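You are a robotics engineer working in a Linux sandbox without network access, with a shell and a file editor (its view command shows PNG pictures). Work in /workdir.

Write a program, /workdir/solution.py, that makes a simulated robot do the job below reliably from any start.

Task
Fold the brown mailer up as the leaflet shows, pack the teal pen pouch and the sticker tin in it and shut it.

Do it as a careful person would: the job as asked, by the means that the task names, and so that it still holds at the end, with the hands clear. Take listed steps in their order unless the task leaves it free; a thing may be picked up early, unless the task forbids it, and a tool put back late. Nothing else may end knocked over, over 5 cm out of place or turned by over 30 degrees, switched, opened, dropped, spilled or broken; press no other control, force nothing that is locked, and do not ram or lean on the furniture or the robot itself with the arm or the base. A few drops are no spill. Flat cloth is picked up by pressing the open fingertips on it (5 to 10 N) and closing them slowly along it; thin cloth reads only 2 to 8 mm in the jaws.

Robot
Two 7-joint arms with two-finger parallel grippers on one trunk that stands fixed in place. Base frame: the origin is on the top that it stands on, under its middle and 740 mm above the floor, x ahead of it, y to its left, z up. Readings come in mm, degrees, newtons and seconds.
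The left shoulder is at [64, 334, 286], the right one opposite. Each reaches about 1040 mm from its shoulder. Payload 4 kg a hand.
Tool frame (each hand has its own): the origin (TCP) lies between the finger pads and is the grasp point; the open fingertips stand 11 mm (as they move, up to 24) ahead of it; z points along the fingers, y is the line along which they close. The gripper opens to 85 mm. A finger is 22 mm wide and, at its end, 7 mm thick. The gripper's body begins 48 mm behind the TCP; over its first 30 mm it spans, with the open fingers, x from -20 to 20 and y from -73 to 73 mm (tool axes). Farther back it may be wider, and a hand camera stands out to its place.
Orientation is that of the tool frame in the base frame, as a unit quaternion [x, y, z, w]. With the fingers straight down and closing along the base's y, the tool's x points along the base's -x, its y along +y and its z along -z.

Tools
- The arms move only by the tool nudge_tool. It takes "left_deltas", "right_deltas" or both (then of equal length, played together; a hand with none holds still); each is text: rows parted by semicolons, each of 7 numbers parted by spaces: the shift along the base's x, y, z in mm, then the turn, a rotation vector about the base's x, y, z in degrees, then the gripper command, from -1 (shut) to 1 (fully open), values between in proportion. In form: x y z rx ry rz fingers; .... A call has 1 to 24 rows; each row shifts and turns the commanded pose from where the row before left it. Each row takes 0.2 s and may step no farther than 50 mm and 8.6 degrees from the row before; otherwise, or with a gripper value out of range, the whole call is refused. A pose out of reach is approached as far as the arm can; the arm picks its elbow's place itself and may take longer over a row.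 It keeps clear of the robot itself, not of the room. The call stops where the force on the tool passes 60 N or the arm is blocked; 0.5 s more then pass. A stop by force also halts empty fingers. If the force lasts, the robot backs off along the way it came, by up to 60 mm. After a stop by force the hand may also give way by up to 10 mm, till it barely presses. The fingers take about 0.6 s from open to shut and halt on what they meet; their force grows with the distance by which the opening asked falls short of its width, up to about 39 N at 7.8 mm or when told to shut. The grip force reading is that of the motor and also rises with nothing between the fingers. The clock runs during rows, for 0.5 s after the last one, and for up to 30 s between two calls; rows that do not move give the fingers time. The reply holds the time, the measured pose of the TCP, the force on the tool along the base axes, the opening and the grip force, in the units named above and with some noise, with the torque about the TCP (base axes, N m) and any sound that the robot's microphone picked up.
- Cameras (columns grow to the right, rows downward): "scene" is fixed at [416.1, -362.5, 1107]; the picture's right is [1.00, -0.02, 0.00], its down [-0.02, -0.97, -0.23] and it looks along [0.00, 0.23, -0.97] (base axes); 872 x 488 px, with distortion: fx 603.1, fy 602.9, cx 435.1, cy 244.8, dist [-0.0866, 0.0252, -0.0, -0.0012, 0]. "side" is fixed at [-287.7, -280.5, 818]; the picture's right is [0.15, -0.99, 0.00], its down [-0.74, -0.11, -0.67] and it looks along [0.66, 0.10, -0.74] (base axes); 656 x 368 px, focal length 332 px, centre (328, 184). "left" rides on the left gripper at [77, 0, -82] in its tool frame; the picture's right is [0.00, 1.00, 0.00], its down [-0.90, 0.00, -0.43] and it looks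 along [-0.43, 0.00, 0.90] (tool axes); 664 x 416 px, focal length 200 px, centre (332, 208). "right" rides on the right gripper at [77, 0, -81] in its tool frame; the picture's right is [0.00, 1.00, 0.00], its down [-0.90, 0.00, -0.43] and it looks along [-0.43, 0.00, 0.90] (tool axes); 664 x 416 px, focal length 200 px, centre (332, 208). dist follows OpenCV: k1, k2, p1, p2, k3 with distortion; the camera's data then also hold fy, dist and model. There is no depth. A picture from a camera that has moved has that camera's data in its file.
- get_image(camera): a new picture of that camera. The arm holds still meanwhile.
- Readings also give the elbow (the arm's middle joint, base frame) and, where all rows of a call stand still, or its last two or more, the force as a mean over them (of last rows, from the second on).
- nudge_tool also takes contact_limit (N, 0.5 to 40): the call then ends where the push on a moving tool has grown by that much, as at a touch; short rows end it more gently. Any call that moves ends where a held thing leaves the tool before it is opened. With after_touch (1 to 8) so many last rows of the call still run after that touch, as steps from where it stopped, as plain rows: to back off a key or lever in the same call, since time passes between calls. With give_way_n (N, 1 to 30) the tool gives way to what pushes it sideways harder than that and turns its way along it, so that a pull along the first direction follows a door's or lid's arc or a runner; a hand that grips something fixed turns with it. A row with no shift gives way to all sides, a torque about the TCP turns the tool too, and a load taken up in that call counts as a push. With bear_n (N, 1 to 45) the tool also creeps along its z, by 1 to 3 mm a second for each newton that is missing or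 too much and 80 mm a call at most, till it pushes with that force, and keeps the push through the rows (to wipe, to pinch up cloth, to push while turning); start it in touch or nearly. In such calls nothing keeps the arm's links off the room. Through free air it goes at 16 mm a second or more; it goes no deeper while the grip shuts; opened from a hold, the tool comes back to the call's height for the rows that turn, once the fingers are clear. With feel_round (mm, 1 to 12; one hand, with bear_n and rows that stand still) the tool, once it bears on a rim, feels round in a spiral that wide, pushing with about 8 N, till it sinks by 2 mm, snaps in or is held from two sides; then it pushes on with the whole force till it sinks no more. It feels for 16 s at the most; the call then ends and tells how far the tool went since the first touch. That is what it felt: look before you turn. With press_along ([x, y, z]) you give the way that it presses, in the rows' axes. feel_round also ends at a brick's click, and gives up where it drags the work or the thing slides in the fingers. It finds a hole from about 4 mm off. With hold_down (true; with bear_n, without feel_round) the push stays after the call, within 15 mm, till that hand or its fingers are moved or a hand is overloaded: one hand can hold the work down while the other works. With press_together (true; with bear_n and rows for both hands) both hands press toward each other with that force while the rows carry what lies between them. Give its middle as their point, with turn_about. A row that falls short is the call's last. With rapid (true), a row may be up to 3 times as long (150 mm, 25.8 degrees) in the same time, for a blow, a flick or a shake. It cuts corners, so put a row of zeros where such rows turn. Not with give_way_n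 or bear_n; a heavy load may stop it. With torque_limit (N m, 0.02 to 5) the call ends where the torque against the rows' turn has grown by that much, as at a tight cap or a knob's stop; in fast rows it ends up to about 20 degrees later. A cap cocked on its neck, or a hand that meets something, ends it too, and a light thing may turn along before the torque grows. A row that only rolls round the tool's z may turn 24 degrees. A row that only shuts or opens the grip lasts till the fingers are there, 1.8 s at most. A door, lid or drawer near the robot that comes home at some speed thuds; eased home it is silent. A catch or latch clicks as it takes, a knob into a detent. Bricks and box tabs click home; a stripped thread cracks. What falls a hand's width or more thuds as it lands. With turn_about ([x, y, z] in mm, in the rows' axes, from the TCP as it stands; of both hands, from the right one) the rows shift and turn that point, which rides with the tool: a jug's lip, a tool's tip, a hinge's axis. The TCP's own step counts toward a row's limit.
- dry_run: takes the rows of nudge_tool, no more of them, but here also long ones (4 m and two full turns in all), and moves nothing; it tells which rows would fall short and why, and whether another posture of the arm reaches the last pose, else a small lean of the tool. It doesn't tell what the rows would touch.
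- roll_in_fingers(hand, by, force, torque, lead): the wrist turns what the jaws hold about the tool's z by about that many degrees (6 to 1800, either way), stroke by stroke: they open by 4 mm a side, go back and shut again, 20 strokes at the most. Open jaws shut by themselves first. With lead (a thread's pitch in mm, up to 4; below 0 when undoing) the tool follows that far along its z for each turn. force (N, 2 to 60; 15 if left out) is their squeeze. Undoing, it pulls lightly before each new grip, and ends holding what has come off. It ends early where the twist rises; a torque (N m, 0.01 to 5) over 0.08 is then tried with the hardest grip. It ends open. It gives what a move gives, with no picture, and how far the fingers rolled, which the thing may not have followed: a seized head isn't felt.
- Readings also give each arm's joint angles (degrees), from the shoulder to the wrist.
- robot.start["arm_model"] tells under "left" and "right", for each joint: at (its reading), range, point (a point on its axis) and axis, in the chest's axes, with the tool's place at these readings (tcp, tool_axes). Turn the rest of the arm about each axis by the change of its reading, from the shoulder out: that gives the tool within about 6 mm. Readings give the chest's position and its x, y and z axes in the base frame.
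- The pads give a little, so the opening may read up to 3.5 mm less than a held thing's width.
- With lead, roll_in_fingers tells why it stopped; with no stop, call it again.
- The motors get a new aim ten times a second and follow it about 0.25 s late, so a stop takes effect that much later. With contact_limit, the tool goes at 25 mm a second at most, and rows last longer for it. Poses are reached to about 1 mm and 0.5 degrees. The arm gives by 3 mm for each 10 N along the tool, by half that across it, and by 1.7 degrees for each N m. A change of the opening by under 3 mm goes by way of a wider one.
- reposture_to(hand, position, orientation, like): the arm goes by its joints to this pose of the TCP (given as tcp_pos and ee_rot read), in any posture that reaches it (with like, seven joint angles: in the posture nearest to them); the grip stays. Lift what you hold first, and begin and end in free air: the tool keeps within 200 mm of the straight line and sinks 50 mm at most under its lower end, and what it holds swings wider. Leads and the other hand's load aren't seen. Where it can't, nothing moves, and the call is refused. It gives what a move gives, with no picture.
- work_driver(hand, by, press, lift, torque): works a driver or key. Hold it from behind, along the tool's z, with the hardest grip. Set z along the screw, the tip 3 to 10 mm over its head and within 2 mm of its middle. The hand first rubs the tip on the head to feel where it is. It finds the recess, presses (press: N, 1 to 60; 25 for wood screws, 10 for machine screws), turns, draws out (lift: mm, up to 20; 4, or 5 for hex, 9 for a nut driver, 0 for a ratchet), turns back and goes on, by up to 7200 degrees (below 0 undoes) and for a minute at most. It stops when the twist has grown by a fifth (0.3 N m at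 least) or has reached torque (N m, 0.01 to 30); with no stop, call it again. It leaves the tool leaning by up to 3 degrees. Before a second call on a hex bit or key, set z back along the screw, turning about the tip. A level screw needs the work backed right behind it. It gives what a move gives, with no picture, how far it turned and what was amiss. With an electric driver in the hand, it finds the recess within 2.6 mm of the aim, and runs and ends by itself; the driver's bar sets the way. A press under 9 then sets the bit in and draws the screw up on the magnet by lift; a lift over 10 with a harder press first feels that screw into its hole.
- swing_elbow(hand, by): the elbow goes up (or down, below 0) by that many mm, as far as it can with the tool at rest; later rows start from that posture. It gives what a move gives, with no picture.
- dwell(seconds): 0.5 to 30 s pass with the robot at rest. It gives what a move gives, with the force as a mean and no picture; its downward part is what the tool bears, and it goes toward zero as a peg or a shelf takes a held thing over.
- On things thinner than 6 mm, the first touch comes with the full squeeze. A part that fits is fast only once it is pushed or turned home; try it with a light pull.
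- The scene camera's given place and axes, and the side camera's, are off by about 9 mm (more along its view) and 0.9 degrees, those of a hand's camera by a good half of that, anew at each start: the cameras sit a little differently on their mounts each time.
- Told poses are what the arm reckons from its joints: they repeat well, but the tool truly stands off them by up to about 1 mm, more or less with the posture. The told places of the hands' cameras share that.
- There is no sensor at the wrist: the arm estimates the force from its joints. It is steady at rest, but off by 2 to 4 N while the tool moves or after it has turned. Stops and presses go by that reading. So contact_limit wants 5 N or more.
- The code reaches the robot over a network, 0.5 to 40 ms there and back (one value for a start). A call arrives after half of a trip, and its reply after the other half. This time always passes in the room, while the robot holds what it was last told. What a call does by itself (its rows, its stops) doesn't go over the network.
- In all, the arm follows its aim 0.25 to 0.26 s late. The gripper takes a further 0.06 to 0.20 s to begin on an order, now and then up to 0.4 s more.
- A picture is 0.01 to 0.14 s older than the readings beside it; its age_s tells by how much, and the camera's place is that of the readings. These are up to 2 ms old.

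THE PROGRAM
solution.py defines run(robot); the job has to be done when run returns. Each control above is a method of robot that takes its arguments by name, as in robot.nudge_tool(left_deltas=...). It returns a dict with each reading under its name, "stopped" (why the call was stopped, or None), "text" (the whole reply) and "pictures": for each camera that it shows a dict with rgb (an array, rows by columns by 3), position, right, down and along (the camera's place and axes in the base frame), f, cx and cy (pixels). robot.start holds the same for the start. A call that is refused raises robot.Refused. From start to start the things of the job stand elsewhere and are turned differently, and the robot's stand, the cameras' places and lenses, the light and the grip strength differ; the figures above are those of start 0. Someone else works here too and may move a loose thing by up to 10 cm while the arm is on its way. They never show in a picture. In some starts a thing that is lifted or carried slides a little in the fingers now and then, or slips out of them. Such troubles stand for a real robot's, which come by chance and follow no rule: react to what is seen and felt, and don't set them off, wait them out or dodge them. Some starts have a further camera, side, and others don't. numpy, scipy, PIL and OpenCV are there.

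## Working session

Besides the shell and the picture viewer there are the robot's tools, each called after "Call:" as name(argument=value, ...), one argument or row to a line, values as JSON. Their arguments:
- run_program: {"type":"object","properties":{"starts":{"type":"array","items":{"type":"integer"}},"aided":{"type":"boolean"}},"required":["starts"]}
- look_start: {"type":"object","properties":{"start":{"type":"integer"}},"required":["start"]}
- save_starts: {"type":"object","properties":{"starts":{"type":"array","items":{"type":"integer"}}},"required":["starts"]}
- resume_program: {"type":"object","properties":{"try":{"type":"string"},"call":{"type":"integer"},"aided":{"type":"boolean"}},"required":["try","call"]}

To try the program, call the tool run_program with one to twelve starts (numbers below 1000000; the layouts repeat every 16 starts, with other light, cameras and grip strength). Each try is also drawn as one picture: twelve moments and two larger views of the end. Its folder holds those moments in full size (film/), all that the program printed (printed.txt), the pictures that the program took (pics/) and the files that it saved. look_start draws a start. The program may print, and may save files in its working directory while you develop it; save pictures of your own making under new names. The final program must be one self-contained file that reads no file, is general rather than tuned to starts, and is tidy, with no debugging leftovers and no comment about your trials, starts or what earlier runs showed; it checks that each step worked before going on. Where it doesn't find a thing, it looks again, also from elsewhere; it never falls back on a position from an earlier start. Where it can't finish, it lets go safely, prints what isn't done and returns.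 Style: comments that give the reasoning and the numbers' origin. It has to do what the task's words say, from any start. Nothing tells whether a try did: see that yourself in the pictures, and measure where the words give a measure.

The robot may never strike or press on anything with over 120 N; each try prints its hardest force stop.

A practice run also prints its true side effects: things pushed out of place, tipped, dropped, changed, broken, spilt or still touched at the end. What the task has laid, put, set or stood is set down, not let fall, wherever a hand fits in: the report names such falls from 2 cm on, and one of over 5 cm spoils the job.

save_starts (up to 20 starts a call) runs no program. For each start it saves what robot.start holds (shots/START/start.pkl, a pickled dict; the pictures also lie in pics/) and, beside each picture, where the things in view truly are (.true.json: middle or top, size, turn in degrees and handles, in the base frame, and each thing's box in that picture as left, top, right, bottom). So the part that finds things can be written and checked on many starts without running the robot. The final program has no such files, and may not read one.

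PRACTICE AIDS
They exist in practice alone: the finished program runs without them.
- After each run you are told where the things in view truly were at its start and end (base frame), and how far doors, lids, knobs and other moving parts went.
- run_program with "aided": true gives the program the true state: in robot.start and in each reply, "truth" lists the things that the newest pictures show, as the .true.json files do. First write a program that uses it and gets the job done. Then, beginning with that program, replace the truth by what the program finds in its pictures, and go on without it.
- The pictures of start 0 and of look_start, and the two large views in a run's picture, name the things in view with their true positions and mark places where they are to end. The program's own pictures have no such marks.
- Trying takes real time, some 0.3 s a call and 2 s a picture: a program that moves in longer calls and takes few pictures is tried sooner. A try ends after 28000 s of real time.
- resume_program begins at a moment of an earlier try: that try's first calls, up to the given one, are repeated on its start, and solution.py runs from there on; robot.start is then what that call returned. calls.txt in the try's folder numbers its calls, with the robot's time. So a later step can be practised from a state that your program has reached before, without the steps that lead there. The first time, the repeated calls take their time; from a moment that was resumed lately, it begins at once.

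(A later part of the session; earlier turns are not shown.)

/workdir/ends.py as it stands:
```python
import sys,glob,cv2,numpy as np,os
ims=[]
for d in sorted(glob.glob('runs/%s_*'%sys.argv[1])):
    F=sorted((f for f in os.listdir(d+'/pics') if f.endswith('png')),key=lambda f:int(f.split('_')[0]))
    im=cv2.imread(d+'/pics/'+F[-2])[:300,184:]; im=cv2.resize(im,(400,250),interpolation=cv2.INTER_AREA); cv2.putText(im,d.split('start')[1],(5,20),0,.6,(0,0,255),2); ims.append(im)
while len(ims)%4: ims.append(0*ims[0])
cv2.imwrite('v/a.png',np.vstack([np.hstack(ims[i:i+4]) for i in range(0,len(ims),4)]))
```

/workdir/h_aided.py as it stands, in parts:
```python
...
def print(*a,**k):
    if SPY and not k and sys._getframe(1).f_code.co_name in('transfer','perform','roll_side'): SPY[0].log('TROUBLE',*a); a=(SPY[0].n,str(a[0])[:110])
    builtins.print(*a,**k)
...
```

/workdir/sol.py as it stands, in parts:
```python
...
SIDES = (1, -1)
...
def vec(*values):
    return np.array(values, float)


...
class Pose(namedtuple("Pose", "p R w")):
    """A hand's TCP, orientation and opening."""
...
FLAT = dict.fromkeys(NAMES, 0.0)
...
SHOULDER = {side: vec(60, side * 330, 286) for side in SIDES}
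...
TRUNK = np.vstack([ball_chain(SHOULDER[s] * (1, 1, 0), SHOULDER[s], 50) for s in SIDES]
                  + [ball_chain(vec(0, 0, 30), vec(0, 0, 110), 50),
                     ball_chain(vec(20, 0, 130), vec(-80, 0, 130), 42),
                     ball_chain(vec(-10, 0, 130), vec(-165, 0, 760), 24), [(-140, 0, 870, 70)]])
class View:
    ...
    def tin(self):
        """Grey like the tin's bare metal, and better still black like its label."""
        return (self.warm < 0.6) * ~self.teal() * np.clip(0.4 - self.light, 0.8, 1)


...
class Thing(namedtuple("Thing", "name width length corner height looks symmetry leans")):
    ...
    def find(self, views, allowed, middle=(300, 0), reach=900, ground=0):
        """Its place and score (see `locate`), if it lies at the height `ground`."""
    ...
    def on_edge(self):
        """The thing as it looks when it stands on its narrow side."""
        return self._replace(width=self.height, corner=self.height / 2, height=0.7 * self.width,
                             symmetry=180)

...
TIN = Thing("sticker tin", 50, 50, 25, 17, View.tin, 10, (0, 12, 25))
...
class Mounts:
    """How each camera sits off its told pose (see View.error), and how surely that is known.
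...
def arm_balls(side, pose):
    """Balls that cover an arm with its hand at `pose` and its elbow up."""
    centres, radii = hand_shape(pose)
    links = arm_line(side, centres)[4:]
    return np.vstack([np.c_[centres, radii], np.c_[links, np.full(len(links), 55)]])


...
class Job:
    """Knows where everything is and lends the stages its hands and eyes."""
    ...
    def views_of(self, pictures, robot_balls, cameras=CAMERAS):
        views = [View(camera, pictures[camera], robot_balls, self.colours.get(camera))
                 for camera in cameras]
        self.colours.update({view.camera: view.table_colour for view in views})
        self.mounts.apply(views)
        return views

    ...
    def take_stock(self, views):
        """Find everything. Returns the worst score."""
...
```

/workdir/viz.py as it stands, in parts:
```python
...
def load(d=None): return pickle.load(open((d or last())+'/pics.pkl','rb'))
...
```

```bash
cd /workdir && cp solution.py final_083.txt
ls runs/083_start806/pics/*.png | sed 's/.*\///' | tr '\n' ' '; cat pics.py; head -40 runs/083_start806/calls.txt | tr '\n' ';'
```

```text
000_left.png 000_right.png 000_scene.png 000_side.png 006_scene.png 007_left.png 008_right.png 015_left.png 018_left.png 025_left.png 033_scene.png 034_left.png 035_right.png 039_scene.png 040_left.png 041_right.png 046_scene.png 047_left.png 048_right.png 055_scene.png 056_left.png 057_right.png 058_scene.png 059_left.png 060_right.png 063_left.png 066_left.png 070_scene.png 071_left.png 072_right.png 075_scene.png 076_left.png 077_right.png 081_scene.png 082_left.png 083_right.png 089_scene.png 090_left.png 091_right.png 092_scene.png 093_left.png 094_right.png 096_left.png 100_left.png 104_scene.png 105_left.png 106_right.png 109_scene.png 110_left.png 111_right.png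 115_scene.png 116_left.png 117_right.png 123_scene.png 124_left.png 125_right.png 126_scene.png 127_left.png 128_right.png 130_left.png 133_left.png 137_scene.png 138_left.png 139_right.png 142_scene.png 143_left.png 144_right.png 147_scene.png 148_left.png 149_right.png 155_scene.png 156_left.png 157_right.png 158_scene.png 159_left.png 160_right.png 162_left.png 165_left.png 169_scene.png 170_left.png 171_right.png 174_scene.png 175_left.png 176_right.png 184_scene.png 185_left.png 186_right.png "pics.py RUN_startS name... : montage of a run's own pictures"
import sys,cv2,numpy as np
d='runs/'+sys.argv[1]+'/pics/'; ims=[]
import os; C=[l.split()[0] for l in open(d+'../calls.txt') if 'get_image' in l]; F=sorted((f for f in os.listdir(d) if f.endswith('png') and f[:3]!='000'),key=lambda f:int(f.split('_')[0]))
for n in sys.argv[2:]:
    n,*box=n.split(':'); im=cv2.imread(d+F[C.index(n)])
    if box: x,y,w=map(int,box); im=im[y:y+w*5//8,x:x+w]
    im=cv2.resize(im,(560,350),interpolation=cv2.INTER_AREA); cv2.putText(im,n,(5,20),0,.6,(0,0,255),2); ims.append(im)
while len(ims)%3 and len(ims)>3: ims.append(0*ims[0])
cv2.imwrite('v/a.png',np.vstack([np.hstack(ims[i:i+3]) for i in range(0,len(ims),3)]))
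1 1.1 s nudge_tool;2 10.1 s reposture_to;3 18.6 s reposture_to;4 18.6 s get_image;5 18.6 s get_image;6 18.6 s get_image;7 40.5 s nudge_tool;8 41.7 s reposture_to;9 42.8 s reposture_to;10 43.9 s reposture_to;11 45.1 s reposture_to;12 45.2 s get_image;13 46.6 s nudge_tool;14 46.6 s get_image;15 48.0 s nudge_tool;16 49.7 s nudge_tool;17 50.6 s nudge_tool;18 51.6 s nudge_tool;19 52.5 s nudge_tool;20 52.5 s get_image;21 55.5 s nudge_tool;22 60.4 s nudge_tool;23 61.9 s reposture_to;24 63.6 s reposture_to;25 65.8 s reposture_to;26 65.8 s get_image;27 65.8 s get_image;28 65.9 s get_image;29 69.1 s nudge_tool;30 71.7 s nudge_tool;31 71.7 s get_image;32 71.8 s get_image;33 71.8 s get_image;34 77.8 s nudge_tool;35 83.1 s nudge_tool;36 83.2 s get_image;37 83.2 s get_image;38 83.2 s get_image;39 85.3 s nudge_tool;40 86.2 s nudge_tool;
```

View /workdir/runs/083_start806/film.png

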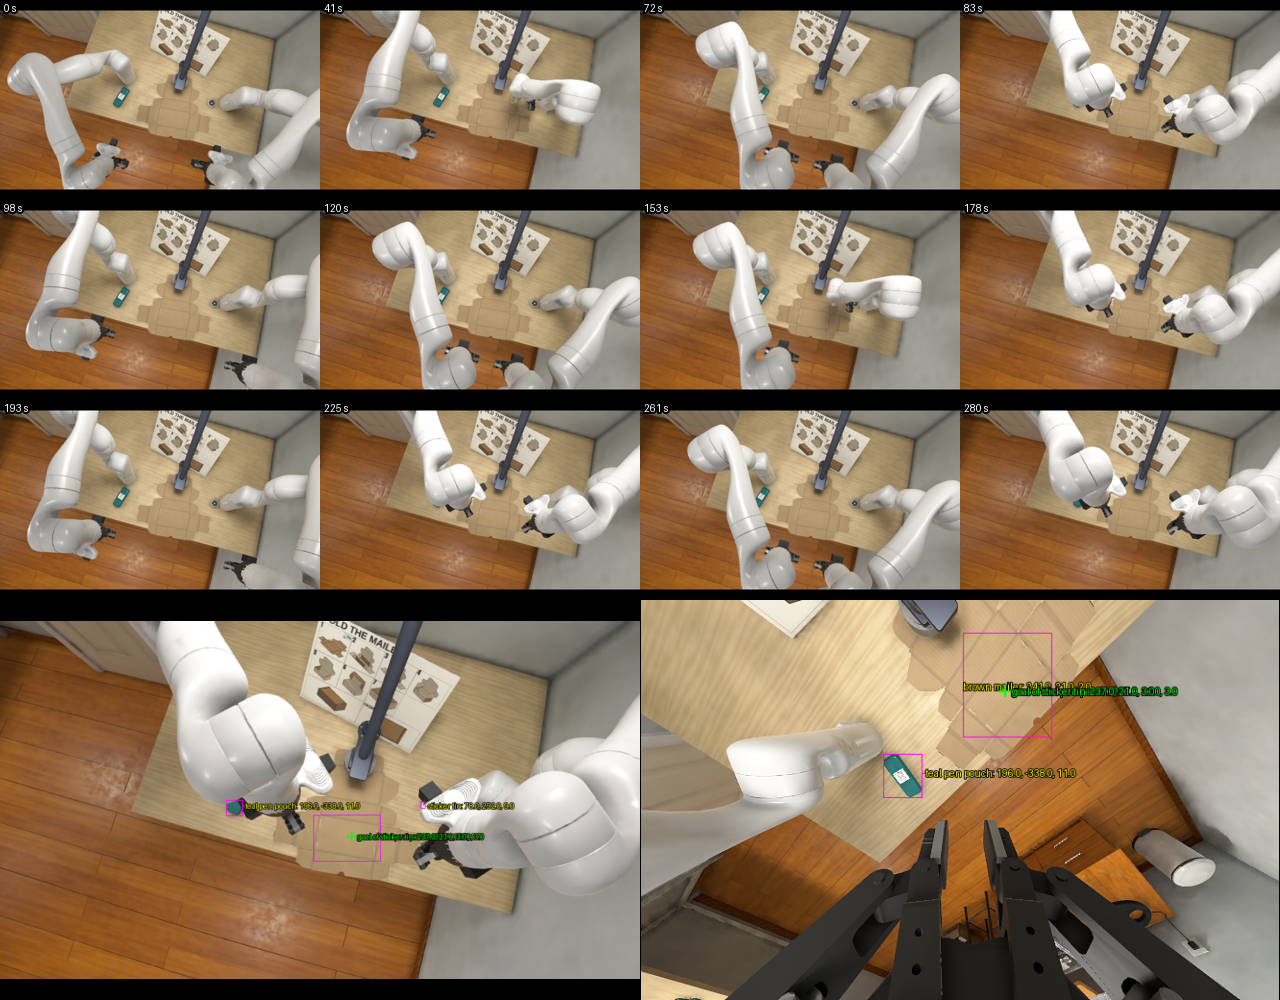

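```bash
cd /workdir && python3 pics.py 083_start806 12 14 20 26 27 28 32 37 38
```

```text
(no output)
```

View /workdir/v/a.png

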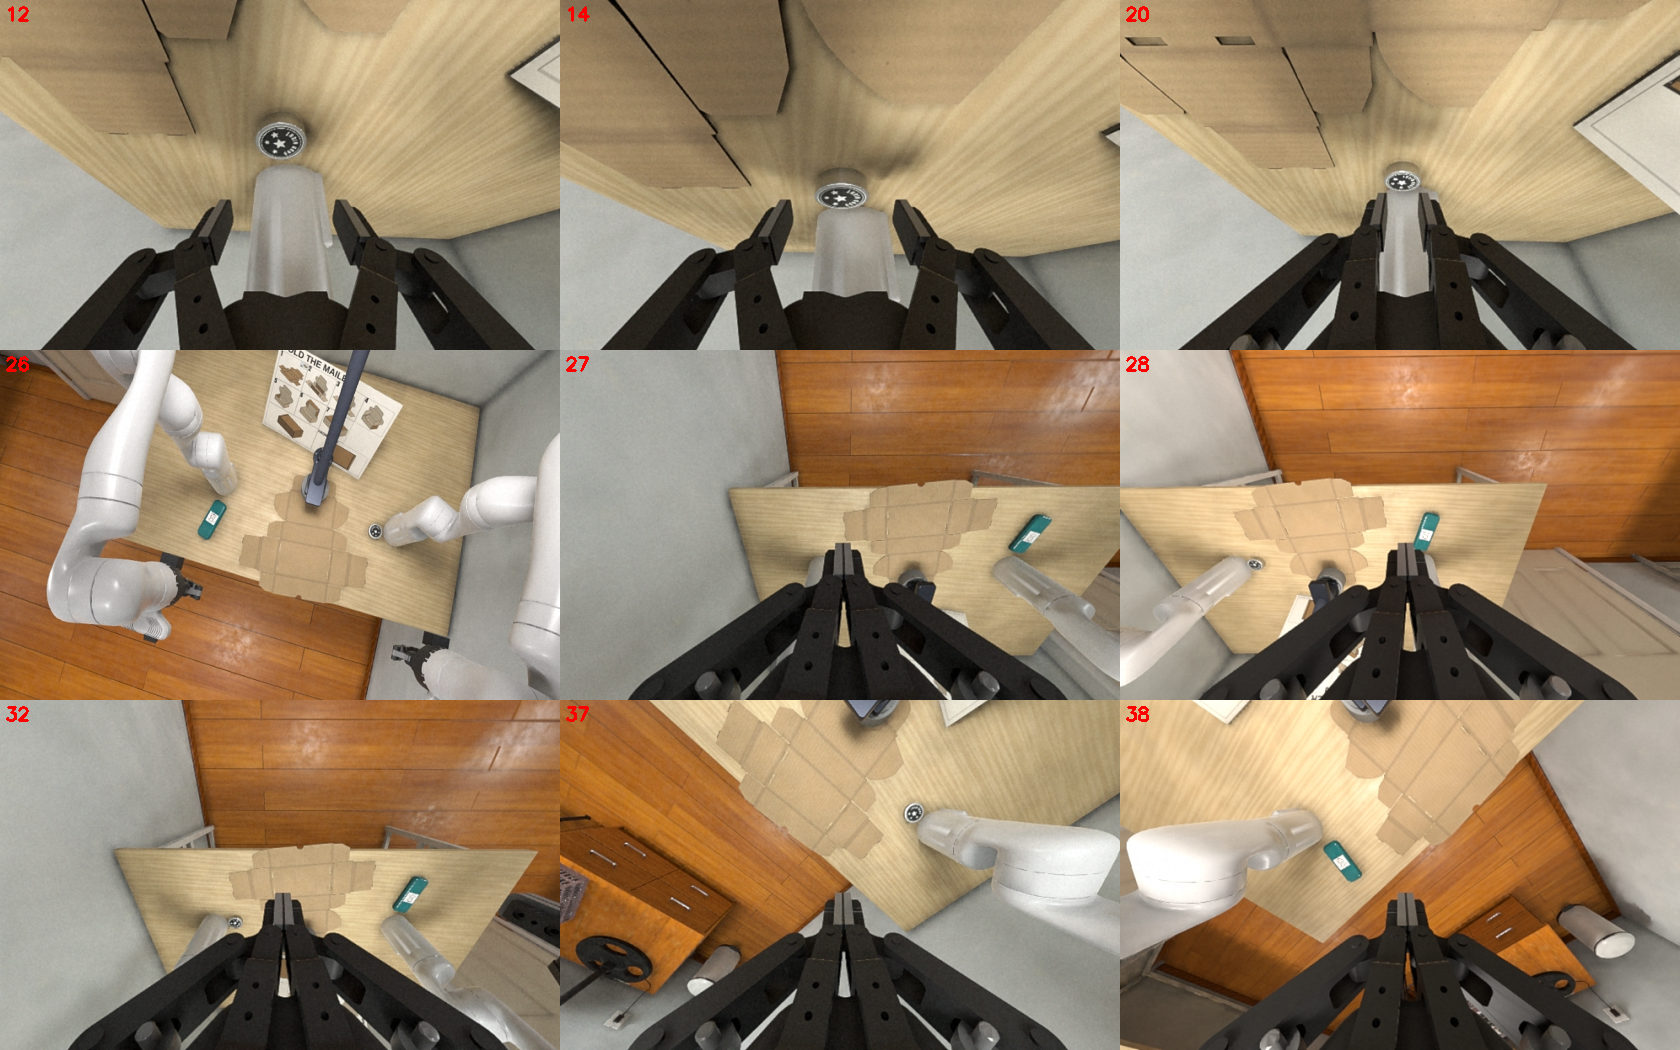

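```bash
cd /workdir && cat > rpl.py <<'E'
"views of an unhooked run, with the arms reckoned from the hand cameras"
import json,os,sol
from sol import *
np.set_printoptions(precision=1,suppress=True)
class Run:
    def __init__(s,name):
        s.d='/workdir/runs/'+name+'/pics/'; C=[int(l.split()[0]) for l in open(s.d+'../calls.txt') if 'get_image' in l]
        s.F=dict(zip(C,sorted((f[:-4] for f in os.listdir(s.d) if f.endswith('png') and f[:3]!='000'),key=lambda f:int(f.split('_')[0]))))
        s.job=j=Job.__new__(Job); j.mounts,j.colours,j.folds,j.locked,j.things,j.packed=Mounts(),{},dict(FLAT),set(),{},[]
    def pic(s,n): p=json.load(open(s.d+s.F[n]+'.json')); p['rgb']=cv2.imread(s.d+s.F[n]+'.png')[...,::-1].copy(); return p
    def pose(s,n,w=0):
        p=s.pic(n); R=np.array([p['right'],p['down'],p['along']]).T@np.array([[0,1,0],[-.902,0,-.431],[-.431,0,.902]]); return Pose(p['position']-R@vec(77,0,-82),R,w)
    def views(s,*ns,w=0):
        cams=[s.F[n].split('_')[1] for n in ns]; balls=np.vstack([TRUNK]+[np.r_[SHOULDER[k],72] for k in SIDES]+[arm_balls(1 if c=='left' else -1,s.pose(n,w)) for n,c in zip(ns,cams) if c!='scene'])
        P={c:s.pic(n) for n,c in zip(ns,cams)}; V=s.job.views_of(P,balls,cams)
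        for v in V: v.rgb=P[v.camera]['rgb']
        return V
E
cat > q3.py <<'E'
from rpl import *
r=Run('083_start806'); j=r.job; print(j.take_stock(r.views(4,5,6)),j.things.values(),j.room.leaflet)
ims=[]
for n,w in ((12,74),(14,74),(20,24)):
    V=r.views(n,w=w); print(n,r.pose(n).p,r.pose(n).R[:,2],[s.find(V,partial(j.may_lie,TIN),(80,234),130) for s in (TIN,TIN.on_edge())]); ims+=V
V=[]
for ns in ((26,27,28),(31,32,33),(36,37,38)):
    V+=r.views(*ns); print(TIN.find(V,partial(j.may_lie,TIN)),TIN.find(V,None,(78,252),20))
ims+=[V[0],V[2],V[7]]
def draw(v): im=v.rgb[...,::-1].copy(); im[v.free<.5]//=2; im[v.tin()>.9]=(0,0,255); return cv2.resize(im,(560,350))
cv2.imwrite('v/a.png',np.vstack([np.hstack(list(map(draw,ims[k:k+3]))) for k in (0,3)]))
E
python3 q3.py; cat stock.py
```

```text
"offline survey check: python3 stock.py run start..."
from data import *
import sys,solution as S
from PIL import Image
def start_views(d,col):
    V=[]
    lay=int(d.split('start')[1])%16
    st=pickle.load(open(f'/workdir/shots/{lay}/start.pkl','rb')); a=arms_of(st); balls=np.vstack([sol.TRUNK,a.balls(1),a.balls(-1)])
    for c in sol.CAMERAS:
        p=json.load(open(f'{d}/pics/000_{c}.json')); p['rgb']=np.array(Image.open(f'{d}/pics/000_{c}.png').convert('RGB')); V.append(sol.View(c,p,balls,col[c]))
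    return V
run=sys.argv[1]
for st in sys.argv[2:] or [d.split('start')[1] for d in sorted(glob.glob(f'runs/{run}_*'))]:
    d=glob.glob(f'/workdir/runs/*{run}_start{st}')[0]
    V=fresh_views(run,st); V+=start_views(d,{v.camera:v.table_colour for v in V}); T=truth(int(st))
    place,s0=sol.find_blank(V); m=sol.Mounts(); m.aim_scene(V,place); place,_=sol.fit_box(V,place,sol.FLAT,(),m,(8,6,4,3,2,1.4,1,1)); room=sol.Room(V)
    ft=lambda p:(room.on_table(p)>0)&(room.gap(p+10*sol.Z)>35)
    o=[st,*["%.2f"%np.divide(*np.add(sol.agreement([v],place,sol.FLAT),1e-9)) for v in V[:3]],'blank %.2f'%s0,place-start_truth(int(st))]
    for n,t in (('pouch',sol.POUCH),('tin',sol.TIN)):
        p,s=t.find(V,ft); _,s2=t.find(V,lambda q:ft(q)&(sol.norm(q[...,:2]-p[:2])>110)); o+=[n,'%.2f/%.2f'%(s,s2),(p-T[n])[:2] if n in T else '?']
    print(*o,'leaf',room.leaflet-T['leaflet'] if 'leaflet' in T else room.leaflet,flush=True)Traceback (most recent call last):
  File "/workdir/q3.py", line 2, in <module>
    r=Run('083_start806'); j=r.job; print(j.take_stock(r.views(4,5,6)),j.things.values(),j.room.leaflet)
                                          ~~~~~~~~~~~~^^^^^^^^^^^^^^^^
  File "/workdir/sol.py", line 1655, in take_stock
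    self.arms.wall_gap = self.room.wall_gap
    ^^^^^^^^^
AttributeError: 'Job' object has no attribute 'arms'
```

View /workdir/v/a.png

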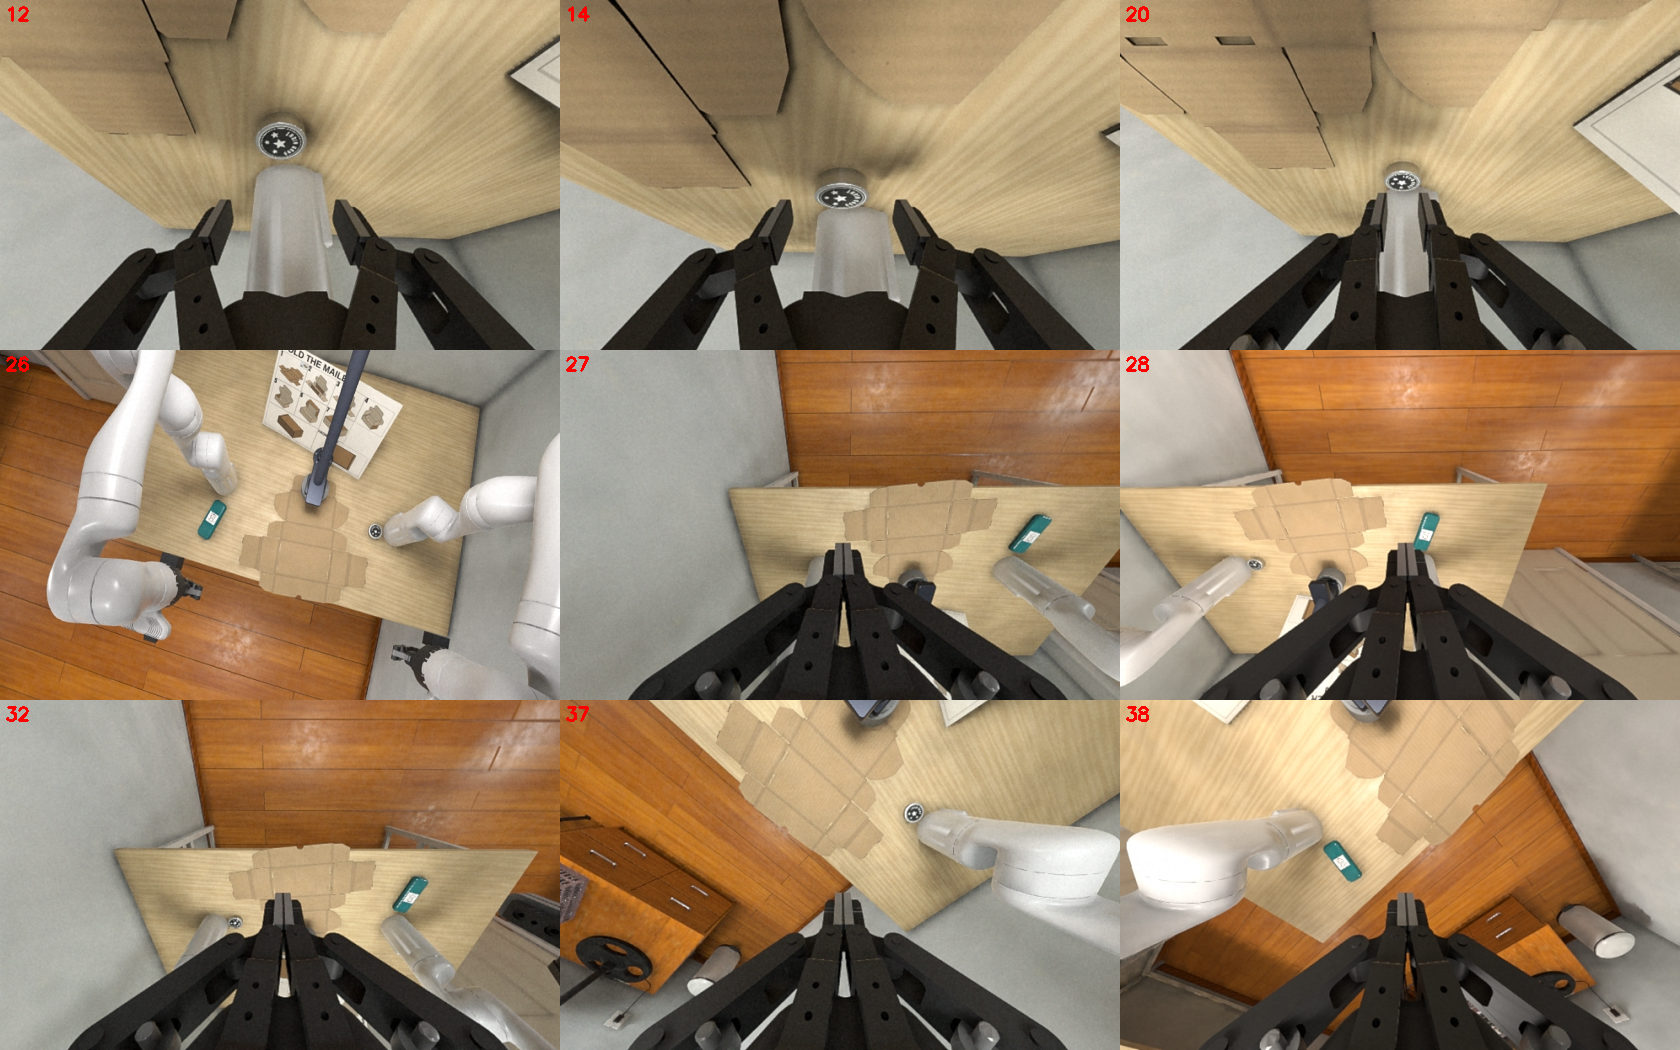

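```bash
cd /workdir && ls && wc -l src/*.py && cmp solution.py final_083.txt && python3 ends.py 083
```

```text
__pycache__
cal.py
data.py
dev.py
e.py
ed.py
el.py
ends.py
fake.py
fb.py
film.py
final_077.txt
final_083.txt
fk
h_aided.py
h_resume.py
h_survey.py
js.py
js2.py
kin.py
lg
lib.py
lo
mk
ov.py
pics
pics.py
pr
q.py
q2.py
q3.py
rooms.pkl
rooms2.pkl
rp.py
rpl.py
runs
shots
smoke.py
sol.py
solution.py
src
start0
steps.py
stock.py
t1.py
t2.py
t3.py
t4.py
t5.py
tr.py
v
viz.py
x.py
x2.py
x3.py
y.py
y2.py
y3.py
y4.py
z1.py
z2.py
   133 src/10_base.py
   105 src/20_blank.py
   244 src/30_arms.py
   265 src/40_vision.py
   206 src/45_track.py
   253 src/50_plan.py
   349 src/60_stages.py
   641 src/70_job.py
  2196 total
```

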